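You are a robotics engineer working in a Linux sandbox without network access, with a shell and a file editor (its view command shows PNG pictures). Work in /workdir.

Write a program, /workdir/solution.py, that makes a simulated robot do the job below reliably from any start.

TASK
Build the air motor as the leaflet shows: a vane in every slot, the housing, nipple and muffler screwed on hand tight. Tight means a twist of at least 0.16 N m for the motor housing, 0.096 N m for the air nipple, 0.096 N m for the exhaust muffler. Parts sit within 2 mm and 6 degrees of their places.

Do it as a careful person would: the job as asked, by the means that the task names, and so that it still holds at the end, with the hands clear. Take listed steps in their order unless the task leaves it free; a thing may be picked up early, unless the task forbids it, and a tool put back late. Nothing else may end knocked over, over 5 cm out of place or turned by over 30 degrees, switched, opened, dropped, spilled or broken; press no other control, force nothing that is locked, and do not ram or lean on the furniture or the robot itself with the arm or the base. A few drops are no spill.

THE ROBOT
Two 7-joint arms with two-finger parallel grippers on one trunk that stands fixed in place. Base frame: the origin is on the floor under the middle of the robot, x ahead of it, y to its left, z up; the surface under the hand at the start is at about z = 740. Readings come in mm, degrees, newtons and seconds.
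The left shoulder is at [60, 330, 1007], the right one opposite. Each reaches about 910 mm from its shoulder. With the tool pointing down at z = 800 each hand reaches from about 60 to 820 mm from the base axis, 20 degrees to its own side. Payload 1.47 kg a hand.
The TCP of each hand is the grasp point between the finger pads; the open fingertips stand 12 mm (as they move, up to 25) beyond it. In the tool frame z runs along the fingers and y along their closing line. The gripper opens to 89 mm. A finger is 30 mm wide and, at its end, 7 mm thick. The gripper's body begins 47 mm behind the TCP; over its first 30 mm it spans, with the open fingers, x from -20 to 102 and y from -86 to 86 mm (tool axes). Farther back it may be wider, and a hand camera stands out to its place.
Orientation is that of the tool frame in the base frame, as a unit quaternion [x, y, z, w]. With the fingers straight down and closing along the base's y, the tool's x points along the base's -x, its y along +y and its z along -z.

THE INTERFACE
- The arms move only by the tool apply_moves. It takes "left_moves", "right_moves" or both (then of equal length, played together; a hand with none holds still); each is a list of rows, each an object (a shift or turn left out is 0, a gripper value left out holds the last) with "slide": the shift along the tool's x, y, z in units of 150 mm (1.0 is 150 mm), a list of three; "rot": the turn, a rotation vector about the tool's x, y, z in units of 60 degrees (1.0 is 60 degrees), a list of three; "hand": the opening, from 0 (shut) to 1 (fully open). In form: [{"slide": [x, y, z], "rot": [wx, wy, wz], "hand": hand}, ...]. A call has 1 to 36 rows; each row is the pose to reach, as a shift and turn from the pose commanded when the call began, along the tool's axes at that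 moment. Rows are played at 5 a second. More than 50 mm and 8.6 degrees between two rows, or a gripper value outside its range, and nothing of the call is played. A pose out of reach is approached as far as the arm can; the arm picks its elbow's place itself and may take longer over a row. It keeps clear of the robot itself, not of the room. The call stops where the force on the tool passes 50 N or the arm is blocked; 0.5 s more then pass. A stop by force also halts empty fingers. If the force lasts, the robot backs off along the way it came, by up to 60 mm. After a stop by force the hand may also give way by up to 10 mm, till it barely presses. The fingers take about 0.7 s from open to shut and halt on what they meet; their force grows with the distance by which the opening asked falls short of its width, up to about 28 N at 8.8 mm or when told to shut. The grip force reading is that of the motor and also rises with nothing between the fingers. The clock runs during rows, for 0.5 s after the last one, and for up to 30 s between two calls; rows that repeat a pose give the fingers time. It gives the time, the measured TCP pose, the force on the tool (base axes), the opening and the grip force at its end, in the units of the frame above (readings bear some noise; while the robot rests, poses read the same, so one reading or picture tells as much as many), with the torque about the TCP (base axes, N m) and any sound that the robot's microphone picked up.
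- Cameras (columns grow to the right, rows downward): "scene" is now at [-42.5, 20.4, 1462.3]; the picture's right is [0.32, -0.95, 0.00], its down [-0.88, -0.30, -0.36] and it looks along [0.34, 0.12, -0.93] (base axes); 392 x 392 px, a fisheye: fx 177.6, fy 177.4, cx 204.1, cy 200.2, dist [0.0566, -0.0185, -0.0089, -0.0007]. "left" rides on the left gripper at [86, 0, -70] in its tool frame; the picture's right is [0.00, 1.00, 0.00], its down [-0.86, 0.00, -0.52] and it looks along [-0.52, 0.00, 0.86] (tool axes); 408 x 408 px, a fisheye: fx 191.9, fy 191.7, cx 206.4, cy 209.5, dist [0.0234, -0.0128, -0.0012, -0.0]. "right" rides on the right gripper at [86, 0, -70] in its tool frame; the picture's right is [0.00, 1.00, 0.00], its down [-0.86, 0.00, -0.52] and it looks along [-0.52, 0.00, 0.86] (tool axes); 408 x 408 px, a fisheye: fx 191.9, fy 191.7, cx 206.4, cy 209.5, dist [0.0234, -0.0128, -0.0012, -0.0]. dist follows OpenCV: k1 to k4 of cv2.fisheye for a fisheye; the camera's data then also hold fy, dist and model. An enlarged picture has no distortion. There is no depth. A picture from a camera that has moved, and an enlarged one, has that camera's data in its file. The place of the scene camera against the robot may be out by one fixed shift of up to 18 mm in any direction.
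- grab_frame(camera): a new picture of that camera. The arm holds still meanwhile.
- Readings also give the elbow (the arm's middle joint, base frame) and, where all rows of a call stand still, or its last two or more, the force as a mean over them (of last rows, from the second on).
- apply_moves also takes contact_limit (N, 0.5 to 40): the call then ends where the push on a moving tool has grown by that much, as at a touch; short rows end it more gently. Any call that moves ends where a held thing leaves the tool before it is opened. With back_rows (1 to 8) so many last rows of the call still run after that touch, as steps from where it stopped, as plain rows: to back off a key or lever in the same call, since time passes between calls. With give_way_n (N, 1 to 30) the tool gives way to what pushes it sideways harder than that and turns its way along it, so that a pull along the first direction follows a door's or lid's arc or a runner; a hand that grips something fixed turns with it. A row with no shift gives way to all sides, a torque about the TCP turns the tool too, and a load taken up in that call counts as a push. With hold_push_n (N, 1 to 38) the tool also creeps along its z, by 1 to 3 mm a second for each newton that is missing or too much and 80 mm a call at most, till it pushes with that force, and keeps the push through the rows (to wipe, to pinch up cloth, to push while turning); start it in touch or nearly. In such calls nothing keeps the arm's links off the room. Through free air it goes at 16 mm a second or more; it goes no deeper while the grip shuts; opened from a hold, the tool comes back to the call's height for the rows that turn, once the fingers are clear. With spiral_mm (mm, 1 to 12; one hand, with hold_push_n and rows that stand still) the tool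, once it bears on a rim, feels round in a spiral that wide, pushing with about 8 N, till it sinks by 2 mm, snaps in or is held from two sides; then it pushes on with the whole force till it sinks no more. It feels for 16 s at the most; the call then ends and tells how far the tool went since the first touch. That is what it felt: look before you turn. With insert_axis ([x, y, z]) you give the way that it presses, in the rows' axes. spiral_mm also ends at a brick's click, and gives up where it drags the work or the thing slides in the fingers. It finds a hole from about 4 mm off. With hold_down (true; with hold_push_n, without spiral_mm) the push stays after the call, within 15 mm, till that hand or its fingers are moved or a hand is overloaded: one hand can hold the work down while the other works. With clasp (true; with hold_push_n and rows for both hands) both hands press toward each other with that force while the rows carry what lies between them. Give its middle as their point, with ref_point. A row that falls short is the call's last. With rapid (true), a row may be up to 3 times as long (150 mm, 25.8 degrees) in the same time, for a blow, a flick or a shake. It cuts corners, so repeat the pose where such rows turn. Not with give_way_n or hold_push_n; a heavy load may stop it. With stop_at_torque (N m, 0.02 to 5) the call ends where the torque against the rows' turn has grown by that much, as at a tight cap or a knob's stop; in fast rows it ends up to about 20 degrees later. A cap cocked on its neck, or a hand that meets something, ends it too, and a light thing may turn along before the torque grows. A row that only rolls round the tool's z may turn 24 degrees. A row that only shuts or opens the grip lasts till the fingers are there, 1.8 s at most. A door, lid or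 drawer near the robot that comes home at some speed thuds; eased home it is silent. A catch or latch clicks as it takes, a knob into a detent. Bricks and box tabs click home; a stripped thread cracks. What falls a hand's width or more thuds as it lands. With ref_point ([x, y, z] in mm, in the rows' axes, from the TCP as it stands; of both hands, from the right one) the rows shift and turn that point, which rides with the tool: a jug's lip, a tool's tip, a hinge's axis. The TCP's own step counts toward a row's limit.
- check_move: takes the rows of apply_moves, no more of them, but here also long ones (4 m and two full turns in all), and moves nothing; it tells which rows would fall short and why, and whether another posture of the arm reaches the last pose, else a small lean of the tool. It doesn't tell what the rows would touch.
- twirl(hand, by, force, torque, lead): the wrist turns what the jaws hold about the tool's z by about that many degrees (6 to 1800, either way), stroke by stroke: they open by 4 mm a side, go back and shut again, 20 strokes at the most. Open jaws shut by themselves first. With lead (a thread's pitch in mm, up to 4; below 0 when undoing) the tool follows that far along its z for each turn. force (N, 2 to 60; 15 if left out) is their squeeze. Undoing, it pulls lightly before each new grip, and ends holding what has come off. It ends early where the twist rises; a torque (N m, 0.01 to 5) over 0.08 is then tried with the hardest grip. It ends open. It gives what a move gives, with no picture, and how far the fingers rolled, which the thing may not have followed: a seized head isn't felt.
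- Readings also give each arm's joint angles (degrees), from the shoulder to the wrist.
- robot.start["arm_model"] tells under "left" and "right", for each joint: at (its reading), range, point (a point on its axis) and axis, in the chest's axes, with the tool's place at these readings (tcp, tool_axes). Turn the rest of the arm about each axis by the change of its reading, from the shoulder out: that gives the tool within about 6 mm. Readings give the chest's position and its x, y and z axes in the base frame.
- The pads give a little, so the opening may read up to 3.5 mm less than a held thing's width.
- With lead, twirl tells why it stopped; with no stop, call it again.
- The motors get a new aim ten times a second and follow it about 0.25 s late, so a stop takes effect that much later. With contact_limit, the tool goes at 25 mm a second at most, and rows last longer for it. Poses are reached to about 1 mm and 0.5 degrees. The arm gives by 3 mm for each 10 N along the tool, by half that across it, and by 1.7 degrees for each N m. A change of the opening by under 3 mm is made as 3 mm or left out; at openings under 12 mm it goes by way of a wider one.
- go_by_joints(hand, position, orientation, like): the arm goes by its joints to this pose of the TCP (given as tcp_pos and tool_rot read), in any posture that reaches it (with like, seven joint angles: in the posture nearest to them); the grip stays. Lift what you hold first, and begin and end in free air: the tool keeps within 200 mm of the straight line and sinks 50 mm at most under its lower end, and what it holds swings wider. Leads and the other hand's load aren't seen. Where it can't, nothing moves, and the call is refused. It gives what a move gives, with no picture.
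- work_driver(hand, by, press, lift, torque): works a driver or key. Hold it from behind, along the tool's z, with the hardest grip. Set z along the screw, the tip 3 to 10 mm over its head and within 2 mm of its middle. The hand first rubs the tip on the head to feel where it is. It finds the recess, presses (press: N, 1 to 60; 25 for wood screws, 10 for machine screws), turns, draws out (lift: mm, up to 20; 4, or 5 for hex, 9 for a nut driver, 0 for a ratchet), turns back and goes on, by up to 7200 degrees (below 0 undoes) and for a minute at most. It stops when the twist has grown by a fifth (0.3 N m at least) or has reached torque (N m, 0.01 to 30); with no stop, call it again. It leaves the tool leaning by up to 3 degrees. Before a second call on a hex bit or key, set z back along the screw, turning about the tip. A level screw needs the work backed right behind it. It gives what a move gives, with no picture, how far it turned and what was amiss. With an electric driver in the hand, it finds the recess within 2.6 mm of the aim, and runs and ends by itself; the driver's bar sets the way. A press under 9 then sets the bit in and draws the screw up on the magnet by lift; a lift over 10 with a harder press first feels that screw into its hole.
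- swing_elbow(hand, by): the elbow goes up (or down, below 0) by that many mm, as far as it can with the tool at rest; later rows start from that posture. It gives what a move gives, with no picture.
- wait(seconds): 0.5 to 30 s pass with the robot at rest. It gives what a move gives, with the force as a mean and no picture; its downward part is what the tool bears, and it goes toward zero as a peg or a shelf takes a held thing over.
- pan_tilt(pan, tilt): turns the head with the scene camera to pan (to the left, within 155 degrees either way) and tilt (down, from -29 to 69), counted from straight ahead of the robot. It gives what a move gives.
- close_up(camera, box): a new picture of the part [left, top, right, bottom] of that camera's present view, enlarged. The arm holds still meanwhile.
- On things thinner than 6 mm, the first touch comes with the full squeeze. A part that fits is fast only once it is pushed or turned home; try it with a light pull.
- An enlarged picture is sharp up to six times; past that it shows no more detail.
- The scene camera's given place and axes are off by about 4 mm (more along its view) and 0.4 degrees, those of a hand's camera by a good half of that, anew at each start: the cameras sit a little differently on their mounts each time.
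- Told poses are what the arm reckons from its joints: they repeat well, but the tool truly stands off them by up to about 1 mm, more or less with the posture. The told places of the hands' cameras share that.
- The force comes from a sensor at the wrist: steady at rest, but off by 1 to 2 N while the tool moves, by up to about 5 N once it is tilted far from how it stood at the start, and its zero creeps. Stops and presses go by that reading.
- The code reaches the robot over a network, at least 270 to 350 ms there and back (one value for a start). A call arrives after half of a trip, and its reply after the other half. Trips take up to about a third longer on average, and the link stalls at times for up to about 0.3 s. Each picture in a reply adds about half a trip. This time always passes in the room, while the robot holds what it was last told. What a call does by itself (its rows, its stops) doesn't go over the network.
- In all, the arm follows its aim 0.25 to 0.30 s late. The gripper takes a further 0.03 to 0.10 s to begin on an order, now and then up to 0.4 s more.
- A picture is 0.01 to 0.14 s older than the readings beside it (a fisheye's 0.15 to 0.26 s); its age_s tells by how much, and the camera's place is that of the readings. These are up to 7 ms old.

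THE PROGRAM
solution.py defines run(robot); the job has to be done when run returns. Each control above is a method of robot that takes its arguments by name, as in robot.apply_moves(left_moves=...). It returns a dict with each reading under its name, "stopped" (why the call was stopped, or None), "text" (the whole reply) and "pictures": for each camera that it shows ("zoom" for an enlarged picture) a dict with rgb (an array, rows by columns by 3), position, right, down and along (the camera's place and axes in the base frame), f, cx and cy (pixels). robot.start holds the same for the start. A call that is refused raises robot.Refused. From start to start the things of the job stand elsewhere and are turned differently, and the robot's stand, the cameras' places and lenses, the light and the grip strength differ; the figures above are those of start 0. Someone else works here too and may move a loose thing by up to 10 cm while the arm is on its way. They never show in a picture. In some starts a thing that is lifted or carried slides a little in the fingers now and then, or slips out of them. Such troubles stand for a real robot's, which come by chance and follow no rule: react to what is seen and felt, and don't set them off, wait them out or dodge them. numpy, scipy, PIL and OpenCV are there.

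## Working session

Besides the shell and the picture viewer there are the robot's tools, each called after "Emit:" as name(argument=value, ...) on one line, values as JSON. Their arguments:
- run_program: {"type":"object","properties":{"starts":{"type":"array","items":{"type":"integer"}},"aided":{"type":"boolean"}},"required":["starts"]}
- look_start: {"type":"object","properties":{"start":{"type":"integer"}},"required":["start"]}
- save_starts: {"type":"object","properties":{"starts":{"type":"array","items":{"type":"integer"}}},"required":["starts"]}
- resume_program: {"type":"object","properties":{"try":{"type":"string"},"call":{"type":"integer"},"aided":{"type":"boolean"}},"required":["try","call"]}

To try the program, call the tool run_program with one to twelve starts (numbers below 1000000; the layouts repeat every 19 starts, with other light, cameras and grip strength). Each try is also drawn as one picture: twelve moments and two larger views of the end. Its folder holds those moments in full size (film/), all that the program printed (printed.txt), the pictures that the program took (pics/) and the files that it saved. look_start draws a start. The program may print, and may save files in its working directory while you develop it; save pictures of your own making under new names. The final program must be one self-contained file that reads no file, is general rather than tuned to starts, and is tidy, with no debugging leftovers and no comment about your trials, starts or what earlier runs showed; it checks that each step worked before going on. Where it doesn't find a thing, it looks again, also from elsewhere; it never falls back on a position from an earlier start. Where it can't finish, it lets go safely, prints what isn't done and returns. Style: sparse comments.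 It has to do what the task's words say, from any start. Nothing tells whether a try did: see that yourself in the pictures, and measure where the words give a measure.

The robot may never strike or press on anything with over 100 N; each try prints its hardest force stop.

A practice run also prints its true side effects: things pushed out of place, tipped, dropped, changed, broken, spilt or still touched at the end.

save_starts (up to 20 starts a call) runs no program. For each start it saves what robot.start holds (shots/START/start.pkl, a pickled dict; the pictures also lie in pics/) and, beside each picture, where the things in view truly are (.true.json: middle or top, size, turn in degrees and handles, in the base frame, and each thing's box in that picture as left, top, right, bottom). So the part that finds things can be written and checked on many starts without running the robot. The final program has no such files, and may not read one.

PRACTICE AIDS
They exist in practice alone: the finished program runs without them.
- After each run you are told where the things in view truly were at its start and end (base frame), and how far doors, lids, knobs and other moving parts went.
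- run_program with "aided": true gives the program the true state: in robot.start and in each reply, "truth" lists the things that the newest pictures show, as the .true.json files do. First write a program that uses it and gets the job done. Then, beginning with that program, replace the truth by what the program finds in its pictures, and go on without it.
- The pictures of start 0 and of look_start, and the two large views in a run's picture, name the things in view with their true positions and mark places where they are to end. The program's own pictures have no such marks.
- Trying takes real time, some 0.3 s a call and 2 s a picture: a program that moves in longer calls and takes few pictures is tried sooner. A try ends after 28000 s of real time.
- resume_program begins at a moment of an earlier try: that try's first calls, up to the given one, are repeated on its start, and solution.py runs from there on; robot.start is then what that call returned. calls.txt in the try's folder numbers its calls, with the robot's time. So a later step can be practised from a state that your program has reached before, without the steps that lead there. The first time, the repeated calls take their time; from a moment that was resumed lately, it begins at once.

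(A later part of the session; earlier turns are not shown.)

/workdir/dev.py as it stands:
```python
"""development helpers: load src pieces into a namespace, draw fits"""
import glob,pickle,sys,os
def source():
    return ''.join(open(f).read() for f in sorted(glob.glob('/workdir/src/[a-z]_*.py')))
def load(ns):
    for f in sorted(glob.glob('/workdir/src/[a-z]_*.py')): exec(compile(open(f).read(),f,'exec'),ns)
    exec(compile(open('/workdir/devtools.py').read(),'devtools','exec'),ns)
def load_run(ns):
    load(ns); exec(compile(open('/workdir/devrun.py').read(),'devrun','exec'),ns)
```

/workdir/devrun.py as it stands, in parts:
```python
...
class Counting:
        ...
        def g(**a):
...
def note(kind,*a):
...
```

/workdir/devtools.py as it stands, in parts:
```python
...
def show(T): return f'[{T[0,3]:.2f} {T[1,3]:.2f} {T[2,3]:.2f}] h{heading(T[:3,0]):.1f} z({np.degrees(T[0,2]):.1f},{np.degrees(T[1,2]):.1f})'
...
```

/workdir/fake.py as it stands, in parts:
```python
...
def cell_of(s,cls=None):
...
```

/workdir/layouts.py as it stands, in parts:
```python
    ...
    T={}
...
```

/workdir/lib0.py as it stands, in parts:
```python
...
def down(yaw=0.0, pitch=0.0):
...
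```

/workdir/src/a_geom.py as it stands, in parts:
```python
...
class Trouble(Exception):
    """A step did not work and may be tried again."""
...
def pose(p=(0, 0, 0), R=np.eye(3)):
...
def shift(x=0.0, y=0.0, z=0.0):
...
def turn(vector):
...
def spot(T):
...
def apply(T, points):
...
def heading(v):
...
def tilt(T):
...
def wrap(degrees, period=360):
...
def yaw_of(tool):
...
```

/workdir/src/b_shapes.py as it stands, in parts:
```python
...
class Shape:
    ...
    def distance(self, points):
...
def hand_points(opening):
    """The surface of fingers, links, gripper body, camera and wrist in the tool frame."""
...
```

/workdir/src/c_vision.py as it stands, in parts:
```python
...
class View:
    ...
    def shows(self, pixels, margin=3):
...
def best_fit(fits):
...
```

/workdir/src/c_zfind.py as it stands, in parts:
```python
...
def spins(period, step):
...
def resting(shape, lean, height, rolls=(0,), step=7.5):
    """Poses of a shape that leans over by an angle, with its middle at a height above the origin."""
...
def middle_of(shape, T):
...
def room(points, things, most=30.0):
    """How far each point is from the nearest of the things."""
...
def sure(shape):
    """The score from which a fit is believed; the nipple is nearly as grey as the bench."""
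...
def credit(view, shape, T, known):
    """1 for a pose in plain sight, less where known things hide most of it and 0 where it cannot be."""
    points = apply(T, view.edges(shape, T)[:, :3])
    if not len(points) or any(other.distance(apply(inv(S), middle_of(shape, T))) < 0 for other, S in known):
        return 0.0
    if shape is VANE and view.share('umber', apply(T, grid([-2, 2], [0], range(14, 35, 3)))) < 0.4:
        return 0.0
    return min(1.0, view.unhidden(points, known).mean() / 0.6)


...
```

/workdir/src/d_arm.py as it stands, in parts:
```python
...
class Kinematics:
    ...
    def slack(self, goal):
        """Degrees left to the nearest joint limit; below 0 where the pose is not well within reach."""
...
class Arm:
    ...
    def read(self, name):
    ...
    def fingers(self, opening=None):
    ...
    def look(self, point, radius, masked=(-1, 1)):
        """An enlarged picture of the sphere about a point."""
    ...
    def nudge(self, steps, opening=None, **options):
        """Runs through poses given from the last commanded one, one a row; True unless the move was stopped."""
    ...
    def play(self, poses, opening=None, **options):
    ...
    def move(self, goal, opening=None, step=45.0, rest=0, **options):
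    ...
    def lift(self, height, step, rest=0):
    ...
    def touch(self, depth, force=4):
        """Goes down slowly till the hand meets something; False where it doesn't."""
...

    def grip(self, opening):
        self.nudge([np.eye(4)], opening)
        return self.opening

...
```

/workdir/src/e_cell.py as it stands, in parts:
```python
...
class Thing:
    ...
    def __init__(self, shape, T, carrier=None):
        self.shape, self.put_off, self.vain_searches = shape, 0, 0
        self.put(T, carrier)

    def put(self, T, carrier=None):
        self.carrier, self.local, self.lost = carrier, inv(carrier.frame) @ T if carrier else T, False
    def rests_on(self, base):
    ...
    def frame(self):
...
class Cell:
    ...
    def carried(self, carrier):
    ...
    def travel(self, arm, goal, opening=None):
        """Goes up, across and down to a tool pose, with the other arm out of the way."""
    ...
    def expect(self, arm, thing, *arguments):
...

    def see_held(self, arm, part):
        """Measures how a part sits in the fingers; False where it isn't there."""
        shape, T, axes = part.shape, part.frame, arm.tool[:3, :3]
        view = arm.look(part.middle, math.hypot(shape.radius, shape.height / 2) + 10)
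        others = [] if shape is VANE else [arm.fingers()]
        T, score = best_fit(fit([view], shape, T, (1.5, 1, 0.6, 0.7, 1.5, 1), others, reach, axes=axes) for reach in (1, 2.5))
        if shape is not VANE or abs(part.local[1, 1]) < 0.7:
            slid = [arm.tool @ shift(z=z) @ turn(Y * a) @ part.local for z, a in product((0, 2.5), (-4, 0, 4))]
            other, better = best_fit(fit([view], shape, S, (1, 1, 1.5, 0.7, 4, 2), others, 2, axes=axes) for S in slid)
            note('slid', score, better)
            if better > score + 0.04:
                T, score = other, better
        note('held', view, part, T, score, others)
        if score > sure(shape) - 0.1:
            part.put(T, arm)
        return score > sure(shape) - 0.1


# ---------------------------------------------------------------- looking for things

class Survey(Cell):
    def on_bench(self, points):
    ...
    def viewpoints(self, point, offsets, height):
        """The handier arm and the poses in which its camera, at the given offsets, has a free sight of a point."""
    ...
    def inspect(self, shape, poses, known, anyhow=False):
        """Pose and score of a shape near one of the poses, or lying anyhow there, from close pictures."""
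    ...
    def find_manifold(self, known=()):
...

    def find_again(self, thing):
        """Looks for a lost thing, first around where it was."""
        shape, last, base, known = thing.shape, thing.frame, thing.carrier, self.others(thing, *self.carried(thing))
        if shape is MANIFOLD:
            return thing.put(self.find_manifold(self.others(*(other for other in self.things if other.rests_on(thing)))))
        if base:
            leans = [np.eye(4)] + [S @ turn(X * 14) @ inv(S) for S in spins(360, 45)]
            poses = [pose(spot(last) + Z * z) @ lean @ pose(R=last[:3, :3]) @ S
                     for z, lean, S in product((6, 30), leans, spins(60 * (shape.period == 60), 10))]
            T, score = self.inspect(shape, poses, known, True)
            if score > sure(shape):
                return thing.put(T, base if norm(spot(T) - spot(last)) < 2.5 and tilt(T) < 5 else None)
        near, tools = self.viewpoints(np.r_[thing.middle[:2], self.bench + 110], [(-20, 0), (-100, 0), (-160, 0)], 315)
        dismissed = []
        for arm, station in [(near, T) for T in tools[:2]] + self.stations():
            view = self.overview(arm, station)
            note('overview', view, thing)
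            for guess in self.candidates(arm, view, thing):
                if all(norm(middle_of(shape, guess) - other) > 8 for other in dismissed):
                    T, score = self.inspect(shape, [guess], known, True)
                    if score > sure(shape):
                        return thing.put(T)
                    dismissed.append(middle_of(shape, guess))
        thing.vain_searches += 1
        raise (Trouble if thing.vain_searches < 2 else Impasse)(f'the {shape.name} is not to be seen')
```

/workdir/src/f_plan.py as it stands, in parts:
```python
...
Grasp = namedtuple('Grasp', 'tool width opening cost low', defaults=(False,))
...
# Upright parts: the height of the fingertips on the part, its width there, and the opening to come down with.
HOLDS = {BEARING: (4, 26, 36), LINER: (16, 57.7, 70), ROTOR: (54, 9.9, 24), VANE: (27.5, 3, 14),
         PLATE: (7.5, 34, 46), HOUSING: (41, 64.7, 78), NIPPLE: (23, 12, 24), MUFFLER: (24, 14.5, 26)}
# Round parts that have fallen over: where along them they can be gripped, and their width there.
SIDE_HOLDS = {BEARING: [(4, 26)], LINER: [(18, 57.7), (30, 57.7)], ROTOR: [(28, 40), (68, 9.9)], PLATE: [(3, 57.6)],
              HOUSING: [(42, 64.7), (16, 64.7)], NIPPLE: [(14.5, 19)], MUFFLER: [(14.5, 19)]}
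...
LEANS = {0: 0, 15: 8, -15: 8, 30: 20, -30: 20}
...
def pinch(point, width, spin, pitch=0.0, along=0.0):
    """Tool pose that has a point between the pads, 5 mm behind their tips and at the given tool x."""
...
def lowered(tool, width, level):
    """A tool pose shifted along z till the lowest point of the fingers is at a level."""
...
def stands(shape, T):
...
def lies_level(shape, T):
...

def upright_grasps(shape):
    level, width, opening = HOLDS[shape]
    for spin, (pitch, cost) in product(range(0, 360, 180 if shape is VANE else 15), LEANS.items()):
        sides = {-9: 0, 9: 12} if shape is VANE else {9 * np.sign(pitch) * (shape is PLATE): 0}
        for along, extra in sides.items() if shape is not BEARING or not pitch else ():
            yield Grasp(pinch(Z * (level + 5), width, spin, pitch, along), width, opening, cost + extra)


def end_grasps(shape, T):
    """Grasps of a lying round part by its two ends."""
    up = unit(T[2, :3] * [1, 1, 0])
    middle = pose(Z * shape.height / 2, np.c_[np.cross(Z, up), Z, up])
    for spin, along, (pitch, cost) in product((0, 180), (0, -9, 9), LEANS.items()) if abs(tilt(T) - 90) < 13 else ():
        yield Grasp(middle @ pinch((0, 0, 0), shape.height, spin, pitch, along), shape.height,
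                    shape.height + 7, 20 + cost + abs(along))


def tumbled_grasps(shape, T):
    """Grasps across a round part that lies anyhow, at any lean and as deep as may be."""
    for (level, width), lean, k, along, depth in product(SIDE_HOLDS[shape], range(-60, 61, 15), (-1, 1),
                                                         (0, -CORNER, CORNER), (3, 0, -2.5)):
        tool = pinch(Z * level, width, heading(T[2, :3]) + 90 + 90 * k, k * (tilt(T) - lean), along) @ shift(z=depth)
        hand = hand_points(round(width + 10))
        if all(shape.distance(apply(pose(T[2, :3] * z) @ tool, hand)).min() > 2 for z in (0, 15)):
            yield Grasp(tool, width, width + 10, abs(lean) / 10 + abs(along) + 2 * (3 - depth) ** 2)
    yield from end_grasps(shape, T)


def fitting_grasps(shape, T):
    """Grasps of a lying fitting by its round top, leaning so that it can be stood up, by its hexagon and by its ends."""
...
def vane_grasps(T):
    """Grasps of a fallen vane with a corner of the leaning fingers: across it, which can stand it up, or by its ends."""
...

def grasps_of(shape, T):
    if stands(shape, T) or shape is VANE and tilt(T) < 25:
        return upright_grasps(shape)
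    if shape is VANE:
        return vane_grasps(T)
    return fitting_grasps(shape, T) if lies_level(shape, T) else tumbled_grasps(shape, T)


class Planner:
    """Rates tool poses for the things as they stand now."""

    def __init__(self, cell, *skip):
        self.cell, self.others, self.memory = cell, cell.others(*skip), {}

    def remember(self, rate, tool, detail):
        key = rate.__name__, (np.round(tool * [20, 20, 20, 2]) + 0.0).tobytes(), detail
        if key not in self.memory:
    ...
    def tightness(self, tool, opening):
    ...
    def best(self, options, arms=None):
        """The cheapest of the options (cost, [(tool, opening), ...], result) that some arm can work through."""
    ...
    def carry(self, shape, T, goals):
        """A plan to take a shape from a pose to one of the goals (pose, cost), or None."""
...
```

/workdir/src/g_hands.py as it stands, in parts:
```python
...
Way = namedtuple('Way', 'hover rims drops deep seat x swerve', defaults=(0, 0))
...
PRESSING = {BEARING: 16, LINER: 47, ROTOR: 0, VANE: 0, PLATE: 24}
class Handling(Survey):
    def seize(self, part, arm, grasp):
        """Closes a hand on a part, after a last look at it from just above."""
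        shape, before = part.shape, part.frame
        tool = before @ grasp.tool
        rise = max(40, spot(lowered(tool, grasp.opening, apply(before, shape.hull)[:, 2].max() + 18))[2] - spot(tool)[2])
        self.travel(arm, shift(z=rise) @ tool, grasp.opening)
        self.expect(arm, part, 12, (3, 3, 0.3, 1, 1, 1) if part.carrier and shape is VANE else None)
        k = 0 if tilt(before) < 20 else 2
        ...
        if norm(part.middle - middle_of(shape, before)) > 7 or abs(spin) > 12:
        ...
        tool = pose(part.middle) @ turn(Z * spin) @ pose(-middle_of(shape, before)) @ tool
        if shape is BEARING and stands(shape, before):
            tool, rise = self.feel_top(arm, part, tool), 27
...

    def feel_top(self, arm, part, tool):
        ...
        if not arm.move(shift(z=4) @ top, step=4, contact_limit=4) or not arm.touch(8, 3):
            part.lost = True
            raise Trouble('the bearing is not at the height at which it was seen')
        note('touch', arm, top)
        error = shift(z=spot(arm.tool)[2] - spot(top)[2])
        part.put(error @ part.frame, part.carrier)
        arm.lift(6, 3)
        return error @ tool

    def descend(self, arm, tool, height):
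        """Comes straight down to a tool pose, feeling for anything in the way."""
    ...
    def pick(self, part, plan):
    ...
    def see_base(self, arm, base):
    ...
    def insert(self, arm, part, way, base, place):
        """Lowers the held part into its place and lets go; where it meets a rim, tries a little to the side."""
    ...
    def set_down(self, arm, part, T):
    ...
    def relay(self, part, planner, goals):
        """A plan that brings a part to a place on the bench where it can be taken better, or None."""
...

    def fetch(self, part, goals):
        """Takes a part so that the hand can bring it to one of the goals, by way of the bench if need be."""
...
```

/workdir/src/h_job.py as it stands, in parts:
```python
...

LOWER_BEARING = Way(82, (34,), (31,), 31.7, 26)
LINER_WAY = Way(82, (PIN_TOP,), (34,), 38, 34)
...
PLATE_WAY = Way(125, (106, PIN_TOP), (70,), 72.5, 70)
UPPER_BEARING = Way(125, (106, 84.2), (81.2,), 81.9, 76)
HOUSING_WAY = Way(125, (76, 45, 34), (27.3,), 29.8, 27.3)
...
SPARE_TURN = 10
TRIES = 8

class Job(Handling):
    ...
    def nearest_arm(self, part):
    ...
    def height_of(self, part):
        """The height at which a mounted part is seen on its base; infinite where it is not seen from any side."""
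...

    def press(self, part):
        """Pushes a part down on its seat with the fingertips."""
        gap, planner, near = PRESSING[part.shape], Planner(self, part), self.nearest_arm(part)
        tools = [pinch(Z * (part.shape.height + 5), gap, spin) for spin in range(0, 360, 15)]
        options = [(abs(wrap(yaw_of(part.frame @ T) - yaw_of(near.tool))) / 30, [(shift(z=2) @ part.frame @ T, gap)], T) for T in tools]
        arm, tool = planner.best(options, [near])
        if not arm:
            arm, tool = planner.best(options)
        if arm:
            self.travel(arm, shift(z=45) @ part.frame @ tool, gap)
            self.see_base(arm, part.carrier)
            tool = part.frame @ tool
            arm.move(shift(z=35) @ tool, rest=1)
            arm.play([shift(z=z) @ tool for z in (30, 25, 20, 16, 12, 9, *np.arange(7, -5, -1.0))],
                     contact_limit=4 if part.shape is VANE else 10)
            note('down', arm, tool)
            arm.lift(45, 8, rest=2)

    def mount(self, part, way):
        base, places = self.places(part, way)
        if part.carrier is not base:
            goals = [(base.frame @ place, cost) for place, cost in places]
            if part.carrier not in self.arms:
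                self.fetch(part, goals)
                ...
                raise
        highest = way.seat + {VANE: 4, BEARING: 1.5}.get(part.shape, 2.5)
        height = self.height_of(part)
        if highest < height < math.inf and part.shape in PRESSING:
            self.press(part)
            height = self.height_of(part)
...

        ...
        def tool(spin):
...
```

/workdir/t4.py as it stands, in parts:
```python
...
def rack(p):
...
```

View /workdir/pics/v.png

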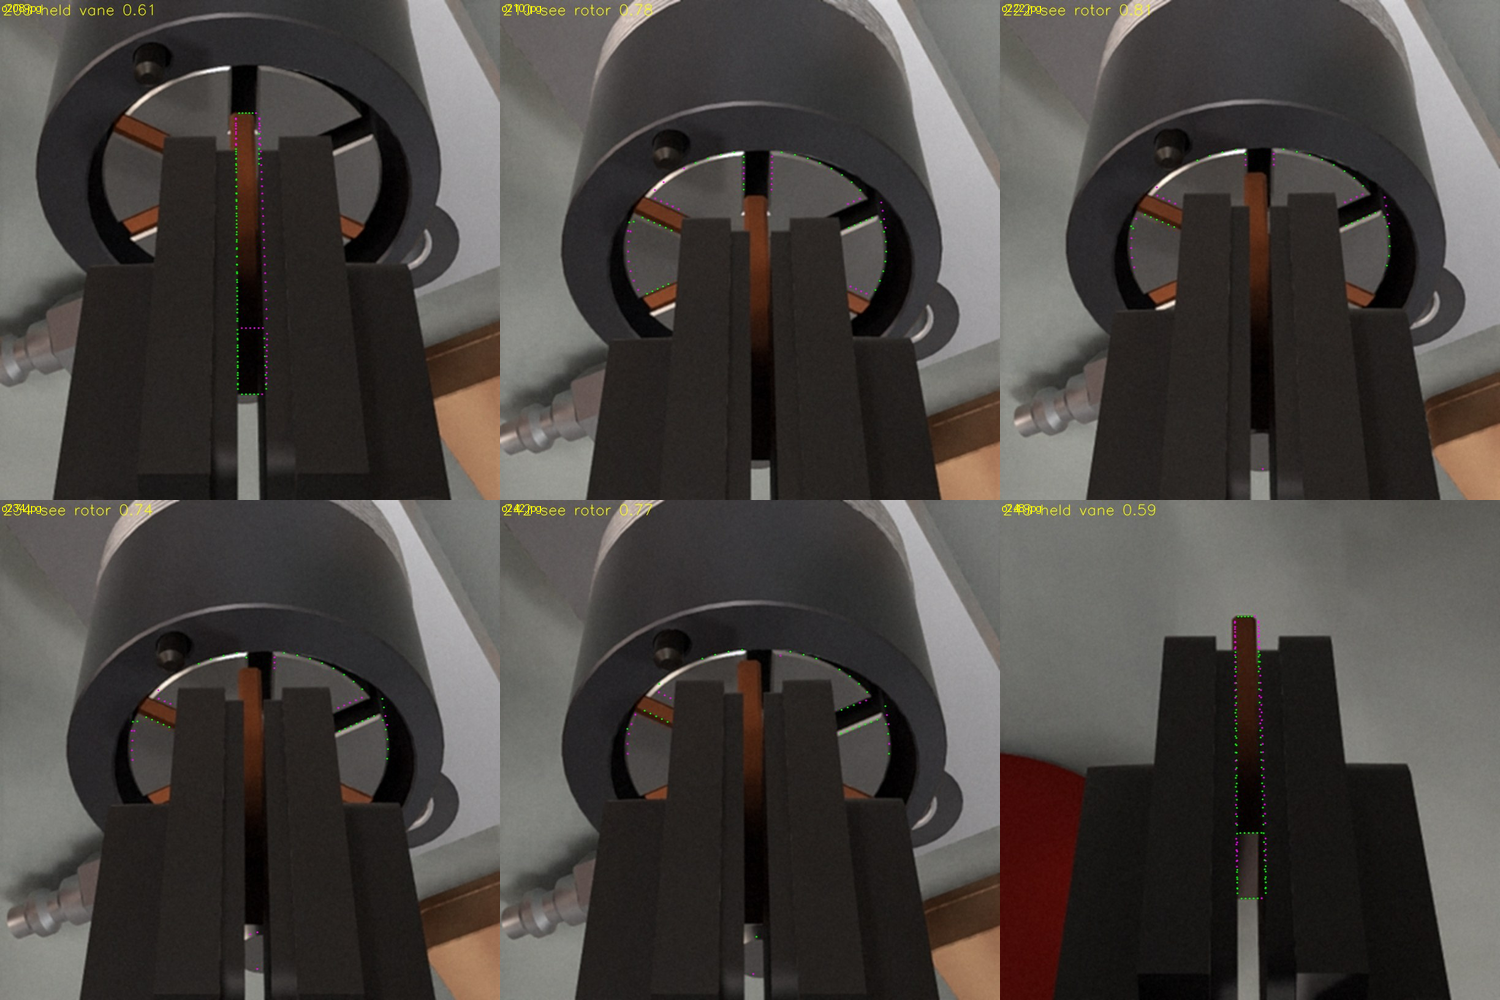

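```bash
cd /workdir && cp -r src old/src_e && python3 - <<'E'
def sub(p,a,b,n=1):
    s=open(p).read(); assert s.count(a)>=1,(p,a); open(p,'w').write(s.replace(a,b) if n==0 else s.replace(a,b,n))
# credit
sub('src/c_zfind.py',"""    if not len(points) or any(other.distance(apply(inv(S), middle_of(shape, T))) < 0 for other, S in known):
""","""    if not len(points) or (room(apply(T, shape.hull), known, 1) < -0.5).mean() > 0.55:
""")
# held
s=open('src/e_cell.py').read()
a=s.index("    def see_held"); b=s.index("\n\n# ---------------------------------------------------------------- looking")
s=s[:a]+'''    def see_held(self, arm, part):
        """Measures how a part sits in the fingers; False where it isn't there. A vane held flat hardly shows."""
        shape, T, axes = part.shape, part.frame, arm.tool[:3, :3]
        view = arm.look(part.middle, math.hypot(shape.radius, shape.height / 2) + 10)
        others = [] if shape is VANE else [arm.fingers()]
        flat = shape is VANE and abs(part.local[1, 1]) > 0.7
        spread = (1.5, 0.02, 0.6, 0.02, 1.5, 0.02) if flat else (1.5, 1, 0.3, 0.7, 1.5, 1)
        T, score = best_fit(fit([view], shape, T, spread, others, reach, axes=axes) for reach in (1, 2.5))
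        if not flat:
            slid = [arm.tool @ shift(z=z) @ turn(Y * a) @ part.local for z, a in product((0, 2.5), (-4, 0, 4))]
            other, better = best_fit(fit([view], shape, S, (1, 1, 1.5, 0.7, 4, 2), others, 2, axes=axes) for S in slid)
            note('slid', score, better)
            if better > score + 0.04:
                T, score = other, better
        note('held', view, part, T, score, others)
        if score > sure(shape) - 0.1:
            part.put(T, arm)
        return flat or score > sure(shape) - 0.1
'''+s[b:]
s=s.replace("""        self.shape, self.put_off, self.vain_searches = shape, 0, 0
        self.put(T, carrier)
""","""        self.shape, self.put_off, self.vain_searches = shape, 0, 0
        self.put(T, carrier)
        self.source = carrier, self.local
""")
a=s.index("    def find_again"); b=s.index("        near, tools = self.viewpoints(np.r_[thing.middle")
s=s[:a]+'''    def find_at(self, thing, base, place):
        """Looks for a lost part in or just above a place on the manifold or a rack."""
        shape, last = thing.shape, base.frame @ place
        leans = [np.eye(4)] + [S @ turn(X * 14) @ inv(S) for S in spins(360, 45)]
        poses = [pose(spot(last) + Z * z) @ lean @ pose(R=last[:3, :3]) @ S
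                 for z, lean, S in product((6, 30), leans, spins(60 * (shape.period == 60), 10))]
        T, score = self.inspect(shape, poses, self.others(thing, *self.carried(thing)), True)
        if score > sure(shape):
            thing.put(T, base if norm(spot(T) - spot(last)) < 2.5 and tilt(T) < 5 else None)
        return not thing.lost

    def find_again(self, thing):
        """Looks for a lost thing, first around where it was."""
        shape, known = thing.shape, self.others(thing, *self.carried(thing))
        if shape is MANIFOLD:
            return thing.put(self.find_manifold(self.others(*(other for other in self.things if other.rests_on(thing)))))
        for base, place in [(thing.carrier, thing.local) if thing.carrier else thing.source]:
            if base and (thing.vain_searches or norm((spot(base.frame @ place) - thing.middle)[:2]) < 40):
                if self.find_at(thing, base, place):
                    return
'''+s[b:]
open('src/e_cell.py','w').write(s)
E
sed -n '/def find_again/,$p' src/e_cell.py
```

```text
    def find_again(self, thing):
        """Looks for a lost thing, first around where it was."""
        shape, known = thing.shape, self.others(thing, *self.carried(thing))
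        if shape is MANIFOLD:
            return thing.put(self.find_manifold(self.others(*(other for other in self.things if other.rests_on(thing)))))
        for base, place in [(thing.carrier, thing.local) if thing.carrier else thing.source]:
            if base and (thing.vain_searches or norm((spot(base.frame @ place) - thing.middle)[:2]) < 40):
                if self.find_at(thing, base, place):
                    return
        near, tools = self.viewpoints(np.r_[thing.middle[:2], self.bench + 110], [(-20, 0), (-100, 0), (-160, 0)], 315)
        dismissed = []
        for arm, station in [(near, T) for T in tools[:2]] + self.stations():
            view = self.overview(arm, station)
            note('overview', view, thing)
            for guess in self.candidates(arm, view, thing):
                if all(norm(middle_of(shape, guess) - other) > 8 for other in dismissed):
                    T, score = self.inspect(shape, [guess], known, True)
                    if score > sure(shape):
                        return thing.put(T)
                    dismissed.append(middle_of(shape, guess))
        thing.vain_searches += 1
        raise (Trouble if thing.vain_searches < 2 else Impasse)(f'the {shape.name} is not to be seen')
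```

```bash
cd /workdir && cat > ed.py <<'E'
def sub(p,a,b):
    p='/workdir/src/'+p; s=open(p).read(); assert s.count(a)==1,(p,s.count(a),a); open(p,'w').write(s.replace(a,b))
def cut(p,start,end,new):
    p='/workdir/src/'+p; s=open(p).read(); a=s.index(start); b=s.index(end,a) if end else len(s); open(p,'w').write(s[:a]+new+s[b:])
E
python3 - <<'E'
from ed import *
sub('c_zfind.py',"known, 1) < -0.5).mean() > 0.55","known, 1) < 0.5).mean() > 0.7")
cut('e_cell.py',"        for base, place in [(thing","        near, tools = self.viewpoints(np.r_[thing.middle","""        base, place = (thing.carrier, thing.local) if thing.carrier else thing.source
        close = base and norm((spot(base.frame @ place) - thing.middle)[:2]) < 40
        if (close or base and thing.vain_searches) and self.find_at(thing, base, place):
            return
""")
# grasps must clear the part itself on the way down
cut('f_plan.py',"def upright_grasps","def end_grasps",'''def upright_grasps(shape):
    level, width, opening = HOLDS[shape]
    spots = [(pitch, 0, cost) for pitch, cost in LEANS.items() if not pitch or shape is not BEARING]
    if shape is VANE:
        spots = [(pitch, along, cost + 12 * (along > 0)) for pitch, _, cost in spots for along in (-9, 9)]
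    if shape is PLATE:
        spots = [(pitch, 9 * np.sign(pitch), cost) for pitch, _, cost in spots]
    for spin, (pitch, along, cost) in product(range(0, 360, 180 if shape is VANE else 15), spots):
        yield Grasp(pinch(Z * (level + 5), width, spin, pitch, along), width, opening, cost)


''')
cut('f_plan.py',"        hand = hand_points(round(width + 10))","    yield from end_grasps","""        yield Grasp(tool, width, width + 10, abs(lean) / 10 + abs(along) + 2 * (3 - depth) ** 2)
""")
cut('f_plan.py',"def grasps_of","class Planner",'''def grasps_of(shape, T):
    """The grasps of a part to which the open fingers can come straight down."""
    if stands(shape, T) or shape is VANE and tilt(T) < 25:
        grasps = upright_grasps(shape)
    elif shape is VANE:
        grasps = vane_grasps(T)
    else:
        grasps = fitting_grasps(shape, T) if lies_level(shape, T) else tumbled_grasps(shape, T)
    way = np.array([0, 8, 16, 24, 32])[:, None, None] * T[2, :3]
    return [grasp for grasp in grasps if shape.distance(apply(grasp.tool, hand_points(round(grasp.opening))) + way).min() > 1.8]


''')
cut('g_hands.py',"    def seize","        if shape is BEARING and stands",'''    def approach(self, part, arm, tool, opening):
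        """Goes to just above a tool pose at a part and has a last look; gives the corrected pose and the height over it."""
        shape, before = part.shape, part.frame
        rise = max(40, spot(lowered(tool, opening, apply(before, shape.hull)[:, 2].max() + 18))[2] - spot(tool)[2])
        self.travel(arm, shift(z=rise) @ tool, opening)
        self.expect(arm, part, 12, (3, 3, 0.3, 1, 1, 1) if part.carrier and shape is VANE else None)
        k = 0 if tilt(before) < 20 else 2
        spin = wrap(heading(part.frame[:3, k]) - heading(before[:3, k])) * bool(k or shape.period)
        if norm(part.middle - middle_of(shape, before)) > 7 or abs(spin) > 12:
            raise Trouble(f'the {shape.name} has moved')
        return pose(part.middle) @ turn(Z * spin) @ pose(-middle_of(shape, before)) @ tool, rise

    def seize(self, part, arm, grasp):
        shape = part.shape
        tool, rise = self.approach(part, arm, part.frame @ grasp.tool, grasp.opening)
        part.lost = True
''')
sub('g_hands.py',"        if shape is BEARING and stands(shape, before):","        if shape is BEARING and stands(shape, part.frame):")
sub('g_hands.py',"""            part.lost = True
            raise Trouble('the bearing is not at""","""            raise Trouble('the bearing is not at""")
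sub('g_hands.py',"""        part.put(error @ part.frame, part.carrier)
        arm.lift(6, 3)""","""        part.local = inv(part.frame @ inv(part.local)) @ error @ part.frame
        arm.lift(6, 3)""")
cut('g_hands.py',"    def fetch",None,'''    def drag(self, part):
        """Draws a part out of a tight spot, with the fingertips on top of it."""
        planner, hull = Planner(self, part), apply(part.frame, part.shape.hull)
        top = hull[hull[:, 2] > hull[:, 2].max() - 1.5].mean(0)
        options = []
        for S in spins(360, 30):
            gaps = [room(hull + S[:3, 0] * length, planner.others).min() for length in (0, 5, 15, 35)]
            for spin, lean in product(range(0, 360, 90), (0, 20, 35)) if min(gaps) > gaps[0] - 1 else ():
                tool = S @ turn(Y * lean) @ aim(spin)
                hand = apply(tool, hand_points(0))
                tool = pose(top - hand[hand[:, 2] < hand[:, 2].min() + 0.3].mean(0)) @ tool
                stops = [(pose(S[:3, 0] * length + Z) @ tool, 0) for length in (0, 15, 35)]
                options.append((lean / 10 - gaps[-1], stops, (tool, S[:3, 0] * 35)))
        arm, choice = planner.best(options)
        if not arm:
            part.lost = True
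            raise Trouble(f'no hand can get at the {part.shape.name}')
        tool, _ = self.approach(part, arm, choice[0], 0)
        part.lost = True
        self.descend(arm, shift(z=4) @ tool, 20)
        if arm.touch(8, 3):
            arm.move(shift(z=-1.2) @ arm.aimed)
            arm.move(pose(choice[1]) @ arm.aimed, step=3, contact_limit=15)
            part.local = pose(choice[1]) @ part.local
        note('drag', choice[1], arm.read('ft_force'))
        arm.lift(45, 8, rest=2)

    def fetch(self, part, goals):
        """Takes a part so that the hand can bring it to one of the goals, by way of the bench if need be."""
        shape = part.shape
        for _ in range(6):
            planner, ready = Planner(self, part), stands(shape, part.frame) or lies_level(shape, part.frame)
            plan = ready and planner.carry(shape, part.frame, goals)
            if plan:
                return self.pick(part, plan)
            plan = self.relay(part, planner, goals)
            if plan:
                self.pick(part, plan)
                self.set_down(plan.arm, part, plan.goal)
            elif part.carrier:
                break
            else:
                self.drag(part)
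            if not (plan and ready):
                part.lost = True
                self.find_again(part)
        part.lost = True
        raise Trouble(f'no hand can bring the {shape.name} to its place')
''')
# pressing
cut('h_job.py',"    def press","    def mount(",'''    def press(self, part):
        """Pushes a part down with the fingertips, rubbing it about where it sticks."""
        gap, planner, near = PRESSING[part.shape], Planner(self, part), self.nearest_arm(part)
        tools = [pinch(Z * (part.shape.height + 5), gap, spin) for spin in range(0, 360, 15)]
        options = [(abs(wrap(yaw_of(part.frame @ T) - yaw_of(near.tool))) / 30, [(shift(z=2) @ part.frame @ T, gap)], T)
                   for T in tools]
        arm, tool = planner.best(options, [near])
        if not arm:
            arm, tool = planner.best(options)
        if arm:
            self.travel(arm, shift(z=45) @ part.frame @ tool, gap)
            self.see_base(arm, part.carrier)
            tool = part.frame @ tool
            arm.move(shift(z=35) @ tool, rest=1)
            arm.play([shift(z=z) @ tool for z in (30, 25, 20, 16, 12, 9, *np.arange(7, -5, -1.0))], contact_limit=4)
            note('down', arm, tool)
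            for radius, force in ((1.2, 5), (1.8, 10), (1.8, 20)) if part.shape is not VANE else ():
                if spot(arm.tool)[2] - spot(tool)[2] > 2:
                    arm.rub(radius, force)
                    note('down', arm, tool)
            arm.lift(45, 8, rest=2)

''')
sub('d_arm.py',"    def grip(self","""    def rub(self, radius, force):
        \"\"\"Goes round in small circles while pushing down with a force.\"\"\"
        steps = [pose(turn(Z * 45 * k)[:3, 0] * radius) for k in range(24)]
        self.nudge(steps + [np.eye(4)] * 2, hold_push_n=force)
        self.aimed = self.tool

    def grip(self""")
sub('h_job.py',"LOWER_BEARING = Way(82, (34,), (31,), 31.7, 26)","LOWER_BEARING = Way(82, (34,), (31,), 33.2, 26)")
sub('h_job.py',"UPPER_BEARING = Way(125, (106, 84.2), (81.2,), 81.9, 76)","UPPER_BEARING = Way(125, (106, 84.2), (81.2,), 84.5, 76)")
sub('h_job.py',"""        highest = way.seat + {VANE: 4, BEARING: 1.5}.get(part.shape, 2.5)
        height = self.height_of(part)
        if highest < height < math.inf and part.shape in PRESSING:
""","""        highest = way.seat + (4 if part.shape is VANE else 2.7)
        height = self.height_of(part)
        if highest - 1.2 < height < math.inf and part.shape in PRESSING:
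""")
sub('h_job.py',"TRIES = 8","TRIES = 12")
sub('f_plan.py',"LINER: (16, 57.7, 70)","LINER: (16, 58, 70)")
sub('f_plan.py',"LINER: [(18, 57.7), (30, 57.7)]","LINER: [(18, 58), (30, 58)]")
sub('f_plan.py',"PLATE: [(3, 57.6)]","PLATE: [(3, 58)]")
E
python3 lint.py; time ./par.sh t8.py | tail -22; grep -n "STATE" runs/029_start{40,42,48,45}/log.txt | head -0; ls runs/029_start40/state* runs/029_start42/state* runs/029_start48/state* | tr '\n' ' '
```

```text
undefined note in see
undefined note in see_held
undefined note in inspect
undefined note in pick_out
undefined note in candidates
undefined note in find_again
undefined note in seize
undefined note in feel_top
undefined note in descend
undefined note in pick
undefined show in pick
undefined note in lower
undefined note in align
undefined note in drag
undefined note in height_of
undefined note in press
undefined note in screw
undefined note in tighten
undefined note in persist
undefined DEV in build
undefined note in build
unused globals ['Job']
unused methods ['build']
unknown attrs []
long lines [] lines 1813
0:  bea r90>90/0 lin l-179>-105/0 rot r-123>-120/0 van l-180>-45/0 van l-180>-105/0 van l-180>15/0 van r0>75/15 van r-180>-165/0 van r-180>-225/0 end l-20>-195/0 bea r-255>-255/0 hou r78>75/0 [r92] nip r47>-15/45 [l54] muf r-151>30/37 [r54] 13s
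1:  bea r90>90/0 lin r-46>75/0 rot r-142>-135/0 van l-180>-135/0 van l0>-15/0 van l0>45/0 van l-180>-255/0 van l0>-75/0 van l0>-15/0* end l-33>-255/0 bea r-165>-165/0 hou r-78>-75/0 [r92] nip r-33>60/0 => nip l60>-30/37 [r54] muf r-127>-120/6 => muf r60>30/37 [r54] 16s
2:  bea r90>90/0 lin l33>-120/0 rot l-0>-0/0 van l-180>-240/0 van l-180>60/0 van l0>-0/0 van l0>-60/0 van l-180>-120/0 van l0>-0/0* end l-146>90/0 bea r45>45/0 hou r73>75/0 [r92] nip r-125>-30/37 [l54] muf r-102>30/37 [r54] 12s
3:  SLIDE r[-28  -7   0] bea r90>90/0 lin r-176>-90/0 rot r-239>-240/0 van l-180>-0/15 van l0>-60/15 van r0>60/15 van r0>-240/15 van r0>-180/0 van r-180>-120/0 end l-89>-89/0 => end r-134>90/0 bea r45>45/0 hou r-106>-105/0 [r92] nip NONE [r54] muf r-109>0/-15* => muf r-270>30/45 [r54] 17s
4:  SLIDE l[-14   0   0] bea l90>90/0 lin l-17>-45/0 rot l-1>-0/0 van l0>30/0 van l0>-90/0 van l-180>90/0 van l-180>-30/15 van l-180>30/0* van l-180>-180/-15 => van r0>-30/0* end l-116>-105/0 bea r0>-0/0 hou r-19>-15/0 [r92] nip r-62>-30/37 [l54] muf r-186>45/37 [l54] 13s
5:  bea l-90>-90/0 lin l-36>-240/0 rot l-196>-195/0 van l0>45/0 van l-180>-135/0 van l-180>-255/0 van l-180>-75/0 van l-180>-195/0* van l-180>-180/-0 => van r0>-15/0* end l-152>-90/0 bea r60>60/0 hou l-262>-255/0 [l92] nip l87>-30/37 [l54] muf r-89>30/37 [l54] 13s
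6:  bea r90>90/0 lin l-142>-240/0 rot r18>15/0 van l-180>-135/0 van l-180>-255/0 van l-180>45/0 van l-180>-15/0 van l0>-75/0 van l0>-15/0* end l-35>75/0 bea r60>60/0 hou l-14>-15/0 [l92] nip l-182>-30/37 [l54] muf r-255>45/37 [r54] 13s
7:  bea l90>90/0 lin l-128>-240/0 rot l37>30/0 van l0>30/0 van l-180>-150/0 van l-180>-210/0 van l-180>-90/0 van l-180>90/0 van l-180>-30/15 end l-33>90/0 bea r0>0/0 => bea l0>-0/0 hou l-101>-105/0 [l92] nip l-151>-30/37 [l54] muf l-238>30/37 [l54] 14s
8:  bea r90>90/0 lin l-169>-60/0 rot r-143>-150/0 van l-180>-150/0 van l-180>-210/0 van l-180>-90/0 van l0>30/0 van l0>90/0 van r0>-30/0 end l79>90/0 bea r60>60/0 hou r68>75/0 [l92] nip l-142>-45/37 [l54] muf l-145>15/37 [r54] 13s
9:  bea r90>90/0 lin r-156>90/0 rot r-159>-165/0 van l-180>-150/0 van l0>30/0 van l0>-90/0 van l0>90/0 van r0>-30/0 van r-180>-210/0 end l-184>90/0 bea r60>60/0 hou r74>75/0 [r92] nip r-254>-30/37 [r54] muf r-35>-120/6 => muf r60>30/45 [r54] 14s
10:  bea r90>90/0 => bea l90>90/0 lin l31>-105/0 rot r-261>60/15 van l0>45/0 van l-180>-195/0 van l-180>-135/0 van l-180>-255/0 van l-180>-75/0 van l-180>-195/0* end l10>90/0 bea r0>0/0 => bea l0>-0/0 hou l-110>-105/0 [l92] nip l-153>-30/37 [l54] muf r-141>45/37 [l54] 14s
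11:  bea r90>90/0 lin l-127>-75/0 rot r-111>-105/0 van l0>15/0 van l-180>-165/0 van l-180>-225/0 van l-180>75/0 van l-180>-45/0 van l-180>-105/0 end l-84>90/0 bea r0>-0/0 hou l-98>-105/0 [l92] nip l-185>-30/37 [l54] muf r-58>30/37 [l54] 12s
12:  bea r90>90/0 lin l-74>-255/0 rot r-90>-90/0 van l-180>-150/0 van l-180>-210/0 van l0>30/0 van l0>-90/0 van l0>90/0 van r0>-30/0 end l-64>75/0 bea r-255>-255/0 hou r-77>-75/0 [r92] nip r-157>-30/37 [l54] muf r-181>-120/6 => muf r60>45/37 [r54] 14s
13:  bea r-255>-255/0 lin l-46>-45/0 rot r-118>-120/0 van l-180>-240/0 van l-180>60/0 van l-180>-120/0 van l-180>-0/0 van l0>-60/0 van l0>-0/0* end l89>-75/0 bea r-255>-255/0 hou l-245>-240/0 [r70] nip l-252>-30/37 [l54] muf r-127>-120/6 => muf l60>30/37 [r54] 14s
14:  bea r90>90/0 lin l-201>90/0 rot l73>75/0 van l0>15/0 van l-180>-165/0 van l-180>-225/0 van l-180>-45/0 van l-180>75/0 van l-180>-105/0 end l-89>90/0 bea r0>-0/0 hou l80>75/0 [l92] nip r-84>-30/37 [l54] muf l32>30/45 [l54] 13s
15:  bea r90>90/0 lin l-182>90/0 rot l-116>-120/0 van l-180>-165/0 van l-180>-225/0 van l-180>75/0 van l-180>-45/0 van l-180>15/0 van l-180>-105/0 end l-140>-90/0 bea r0>-0/0 hou r-104>-105/0 [l92] nip r-86>-30/37 [l54] muf r-183>-30/-15* => muf l60>30/37 [l54] 14s
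16:  bea r60>-270/0 lin l-111>90/0 rot r-214>-210/0 van l0>30/0 van l-180>-150/0 van l-180>-210/0 van l-180>-90/0 van l-180>90/0 van r0>-30/0 end l-135>90/0 bea r0>-0/0 hou r79>75/0 [l92] nip r57>-120/0 => nip l60>-30/37 [l54] muf r-187>-120/6 => muf l60>30/37 [l54] 16s
17:  bea r90>90/0 lin l-62>-105/0 rot r59>60/0 van l-180>-135/0 van l-180>-255/0 van l0>-15/0 van l0>45/0 van l0>-75/0 van l0>-15/0* end l25>-90/0 bea r60>60/0 hou r82>75/0 [r92] nip l-259>-30/37 [l54] muf r-38>30/37 [r54] 13s
18:  bea r90>90/0 => bea l-90>-90/0 lin l-183>90/0 rot r45>45/15 van l-180>-180/0 van l-180>-240/0 van l-180>60/0 van l-180>-120/0 van l-180>0/0 van l-180>-60/0 end l-48>-90/0 bea r0>0/0 => bea l0>-0/0 hou l-111>-105/0 [l92] nip r-160>-120/0 => nip l60>-30/37 [l54] muf r-117>-120/6 => muf l60>30/37 [l54] 18s
runs/029_start40/state0.pkl runs/029_start40/state159.pkl runs/029_start40/state179.pkl runs/029_start40/state197.pkl runs/029_start40/state217.pkl runs/029_start40/state237.pkl runs/029_start40/state257.pkl runs/029_start40/state278.pkl runs/029_start40/state309.pkl runs/029_start40/state338.pkl runs/029_start40/state360.pkl runs/029_start40/state386.pkl runs/029_start40/state406.pkl runs/029_start40/state466.pkl runs/029_start40/state484.pkl runs/029_start40/state50.pkl runs/029_start40/state591.pkl runs/029_start40/state611.pkl runs/029_start42/state0.pkl runs/029_start42/state101.pkl runs/029_start42/state121.pkl runs/029_start42/state141.pkl runs/029_start42/state162.pkl runs/029_start42/state183.pkl runs/029_start42/state203.pkl runs/029_start42/state224.pkl runs/029_start42/state245.pkl runs/029_start42/state271.pkl runs/029_start42/state310.pkl runs/029_start42/state336.pkl runs/029_start42/state356.pkl runs/029_start42/state418.pkl runs/029_start42/state452.pkl runs/029_start42/state547.pkl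 runs/029_start42/state567.pkl runs/029_start42/state63.pkl runs/029_start48/state0.pkl runs/029_start48/state115.pkl runs/029_start48/state134.pkl runs/029_start48/state200.pkl runs/029_start48/state223.pkl runs/029_start48/state245.pkl runs/029_start48/state266.pkl runs/029_start48/state286.pkl runs/029_start48/state308.pkl runs/029_start48/state329.pkl runs/029_start48/state347.pkl runs/029_start48/state52.pkl 
real	2m22.121s
user	4m23.653s
sys	0m0.293s
```

```bash
cd /workdir && cat t8.py | head -60; cat > t23.py <<'E'
import dev; dev.load(globals())
def chk(shape,T,gen):
    way = np.array([0, 8, 16, 24, 32])[:, None, None] * T[2, :3]
    d=[shape.distance(apply(g.tool, hand_points(round(g.opening))) + way).min() for g in gen]
    print(shape.name,len(d),np.round(np.percentile(d,[0,10,25,50,75,100]),1),(np.array(d)>1.8).mean().round(2), np.round(d,1) if len(d)<60 and min(d)<1.8 else '')
for S in HOLDS: chk(S,shift(z=740),upright_grasps(S))
for S,l,h in ((NIPPLE,90,8.5),(MUFFLER,96,8.2)):
    T=shift(z=740)@resting(S,l,h)[0]; chk(S,T,fitting_grasps(S,T))
T=shift(z=740)@resting(ROTOR,26,37.6)[0]; chk(ROTOR,T,upright_grasps(ROTOR))
for roll in (0,90):
    T=shift(z=740)@resting(VANE,90,1.5,(roll,))[0]; chk(VANE,T,vane_grasps(T))
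E
python3 t23.py
```

```text
from fake import *
import sys,time
def pitch_of(T): return np.degrees(np.arcsin(-T[2,0]))
class Dry(Job):
    o=''
    def seize(s,part,arm,grasp): s.o+=f' SLIDE {arm.side[0]}'; raise StopIteration
    def pick(s,part,plan):
        a,b=plan.start@plan.grasp.tool,plan.goal@plan.grasp.tool; s.last=plan
        s.o+=f' {part.shape.name[:3]} {plan.arm.side[0]}{yaw_of(a):.0f}>{yaw_of(b):.0f}/{pitch_of(b):.0f}'+('*' if plan.grasp.cost>=12 else '')
    def set_down(s,arm,part,T): part.put(T); s.o+=' =>'
if __name__=='__main__':
  for s in map(int,sys.argv[1:]):
    c=cell_of(s,Dry); M=c.the(MANIFOLD); t=time.time()
    try: c.place_manifold()
    except StopIteration:
        import traceback; L=sys.exc_info()[2].tb_next.tb_frame.f_locals; c.o+=str(L['step']); M.put(L['goal'])
    vanes=c.all(VANE)
    for name,f,*a in list(c.steps())[1:]:
        if not a: a=[vanes.pop(),VANE_WAY]
        part,*way=a
        if way:
            base,places=c.places(part,way[0])
            try:
                c.fetch(part,[(base.frame@p,k) for p,k in places]); P=inv(base.frame)@c.last.goal
            except Trouble as e: c.o+=f' {part.shape.name[:3]} NONE'; P=places[0][0]
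            P=P.copy(); P[2,3]=way[0].seat; part.put(base.frame@P,base)
        else:
            p=c.stroke_plan(Planner(c,part),M.frame,THREADS[part.shape]); c.o+=f' [{p[0].side[0]}{p[2]}]' if p else ' [NONE]'
            part.local[2,3]=THREADS[part.shape].seat
    print(f'{s}:',c.o,f'{time.time()-t:.0f}s',flush=True)
bearing 24 [5. 5. 5. 5. 5. 5.] 1.0 
liner 120 [5.9 5.9 6.  6.  6.  6. ] 1.0 
rotor 120 [4.2 4.2 4.2 7.1 7.1 7.1] 1.0 
vane 20 [5.5 5.5 5.5 5.5 5.5 5.5] 1.0 
end plate 120 [0.5 0.5 0.5 1.5 1.5 2.7] 0.2 
housing 120 [6.6 6.6 6.7 6.7 6.7 6.7] 1.0 
nipple 120 [2.1 2.3 2.4 2.7 3.  3.5] 1.0 
muffler 120 [3.2 3.3 3.3 3.6 4.1 4.5] 1.0 
nipple 50 [2.8 3.2 3.2 3.4 3.4 4.6] 1.0 
muffler 50 [2.2 2.3 2.5 2.7 3.1 4.2] 1.0 
rotor 120 [-3.4 -2.8 -2.1 -0.3  2.4  7.1] 0.35 
vane 64 [3.  3.  3.  4.1 5.  5.2] 1.0 
vane 64 [3.2 3.2 5.  5.  5.  5.2] 1.0 
```

```bash
cd /workdir && python3 - <<'E'
from ed import *
sub('f_plan.py',"""    if stands(shape, T) or shape is VANE and tilt(T) < 25:
        grasps""","""    if tilt(T) < 4:
        return upright_grasps(shape)
    if stands(shape, T) or shape is VANE and tilt(T) < 25:
        grasps""")
E
sed -i 's/except Trouble as e: c.o+=f. {part.shape.name\[:3\]} NONE.;/except Trouble as e: c.o+=f" {part.shape.name[:3]} NONE({e})";/' t8.py; python3 t8.py 3; cat fake.py; python3 - <<'E'
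import os; os.chdir('/workdir')
from fake import *
c=cell_of(3,Job)
for t in c.things: print(t.shape.name,show(t.frame))
E
```

```text
3:  SLIDE r[-28  -7   0] bea r90>90/0 lin r-176>-90/0 rot r-239>-240/0 van l-180>-0/15 van l0>-60/15 van r0>60/15 van r0>-240/15 van r0>-180/0 van r-180>-120/0 end l-119>-255/-15 bea r45>45/0 hou r-106>-105/0 [r92] nip NONE(no hand can get at the nipple) [r54] muf r-109>0/-15* => muf r-270>30/45 [r54] 17s
"""offline cell built from the truth"""
import dev; dev.load(globals())
from layouts import truth
LAY={0:(670,-20),1:(520,-70),2:(620,-20),3:(720,-70),4:(570,130),5:(570,130),6:(570,30),7:(620,130),8:(520,30),9:(620,-70),10:(670,130),11:(570,80),12:(520,-20),13:(620,30),14:(520,80),16:(520,80),15:(620,80),17:(620,-20),18:(670,80)}
ST=dict(enumerate([(150,1),(76,3),(120,-10),(148,2),(82,-8),(69,6),(136,-16),(138,-1),(102,6),(152,-10),(124,1),(144,3),(121,-7),(101,-10),(94,8),(146,-2),(96,8),(85,0),(138,-6)]))
class R: pass
def cell_of(s,cls=None):
    r=R(); r.start=pickle.load(open(f'/workdir/shots/{s}/start.pkl','rb')); c=(cls or Cell)(r); x,y=LAY[s]
    c.centre=np.array([x,y,740.]); c.things=[Thing(MANIFOLD,shift(x,y,740)@turn(Z*90)),Thing(LEAFLET,shift(x+ST[s][0],y+240,740)@turn(Z*ST[s][1])),Thing(LEAFLET_BACK,shift(x+106,y-240,740))]
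    for rack,T in((VANE_RACK,shift(x-110,y+245,740)),(BEARING_RACK,shift(x+10,y-255.5,740))):
        r_=Thing(rack,T); c.things+=[r_]+[Thing(sh,T@p,r_) for sh,p in RACK_PLACES[rack]]
    N={'motor housing':HOUSING,'end plate':PLATE,'cylinder liner':LINER,'exhaust muffler':MUFFLER,'slotted rotor':ROTOR,'air nipple':NIPPLE}
    for t in truth(s):
        sh=N.get(t['name'])
        if sh and not c.all(sh):
            if t['tilt']<5: T=shift(*t['centre'][:2],740)@turn(Z*(t['yaw']+180))
            else: T=shift(*t['centre'][:2],740+(37.6 if sh is ROTOR else 8.5))@turn(Z*t['yaw'])@turn(X*t['tilt'])@shift(z=-sh.height/2)
            c.things.append(Thing(sh,T))
    return c
manifold [720.00 -70.00 740.00] h90.0 z(0.0,0.0)
stand [868.00 170.00 740.00] h2.0 z(0.0,0.0)
stand [826.00 -310.00 740.00] h0.0 z(0.0,0.0)
rack [610.00 175.00 740.00] h0.0 z(0.0,0.0)
vane [610.00 85.00 743.90] h0.0 z(0.0,0.0)
vane [610.00 121.00 743.90] h0.0 z(0.0,0.0)
vane [610.00 157.00 743.90] h0.0 z(0.0,0.0)
vane [610.00 193.00 743.90] h0.0 z(0.0,0.0)
vane [610.00 229.00 743.90] h0.0 z(0.0,0.0)
vane [610.00 265.00 743.90] h0.0 z(0.0,0.0)
rack [730.00 -325.50 740.00] h0.0 z(0.0,0.0)
bearing [730.00 -283.00 764.00] h0.0 z(0.0,0.0)
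bearing [730.00 -339.00 764.00] h0.0 z(0.0,0.0)
nipple [776.89 -183.69 748.50] h-97.0 z(-56.9,7.0)
liner [626.00 -14.00 740.00] h4.0 z(0.0,0.0)
end plate [758.00 258.00 740.00] h-134.0 z(0.0,0.0)
muffler [611.21 -184.18 750.70] h71.0 z(53.9,-18.6)
housing [528.00 -198.00 740.00] h59.0 z(0.0,0.0)
rotor [536.00 -60.00 740.00] h121.0 z(0.0,0.0)
```

```bash
cd /workdir && cat > /tmp/d.py <<'E'
import os,sys; os.chdir('/workdir'); sys.path.insert(0,'/workdir')
from fake import *
c=cell_of(3,Job); M=c.the(MANIFOLD); M.put(shift(-28,-7)@M.frame)
n=c.the(NIPPLE); c.things=[t for t in c.things if t.shape not in (LINER,PLATE,HOUSING,ROTOR,VANE,BEARING)]
P=Planner(c,n); T=n.frame
G=grasps_of(NIPPLE,T); print(len(G),len(fitting_grasps(NIPPLE,T)))
for g in fitting_grasps(NIPPLE,T):
    tool=T@g.tool; t=P.tightness(tool,g.opening)
    if t<1e9: print(round(g.cost,1),g.width,show(tool),round(t,1),[round(min(a.kinematics.slack(shift(z=z)@tool) for z in (0,55)),1) for a in c.arms])
E
python3 /tmp/d.py; grep -h "plan nipple" runs/*_start{3,22,41}/log.txt
```

```text
50 50grep: runs/*_start3/log.txt: No such file or directory
```

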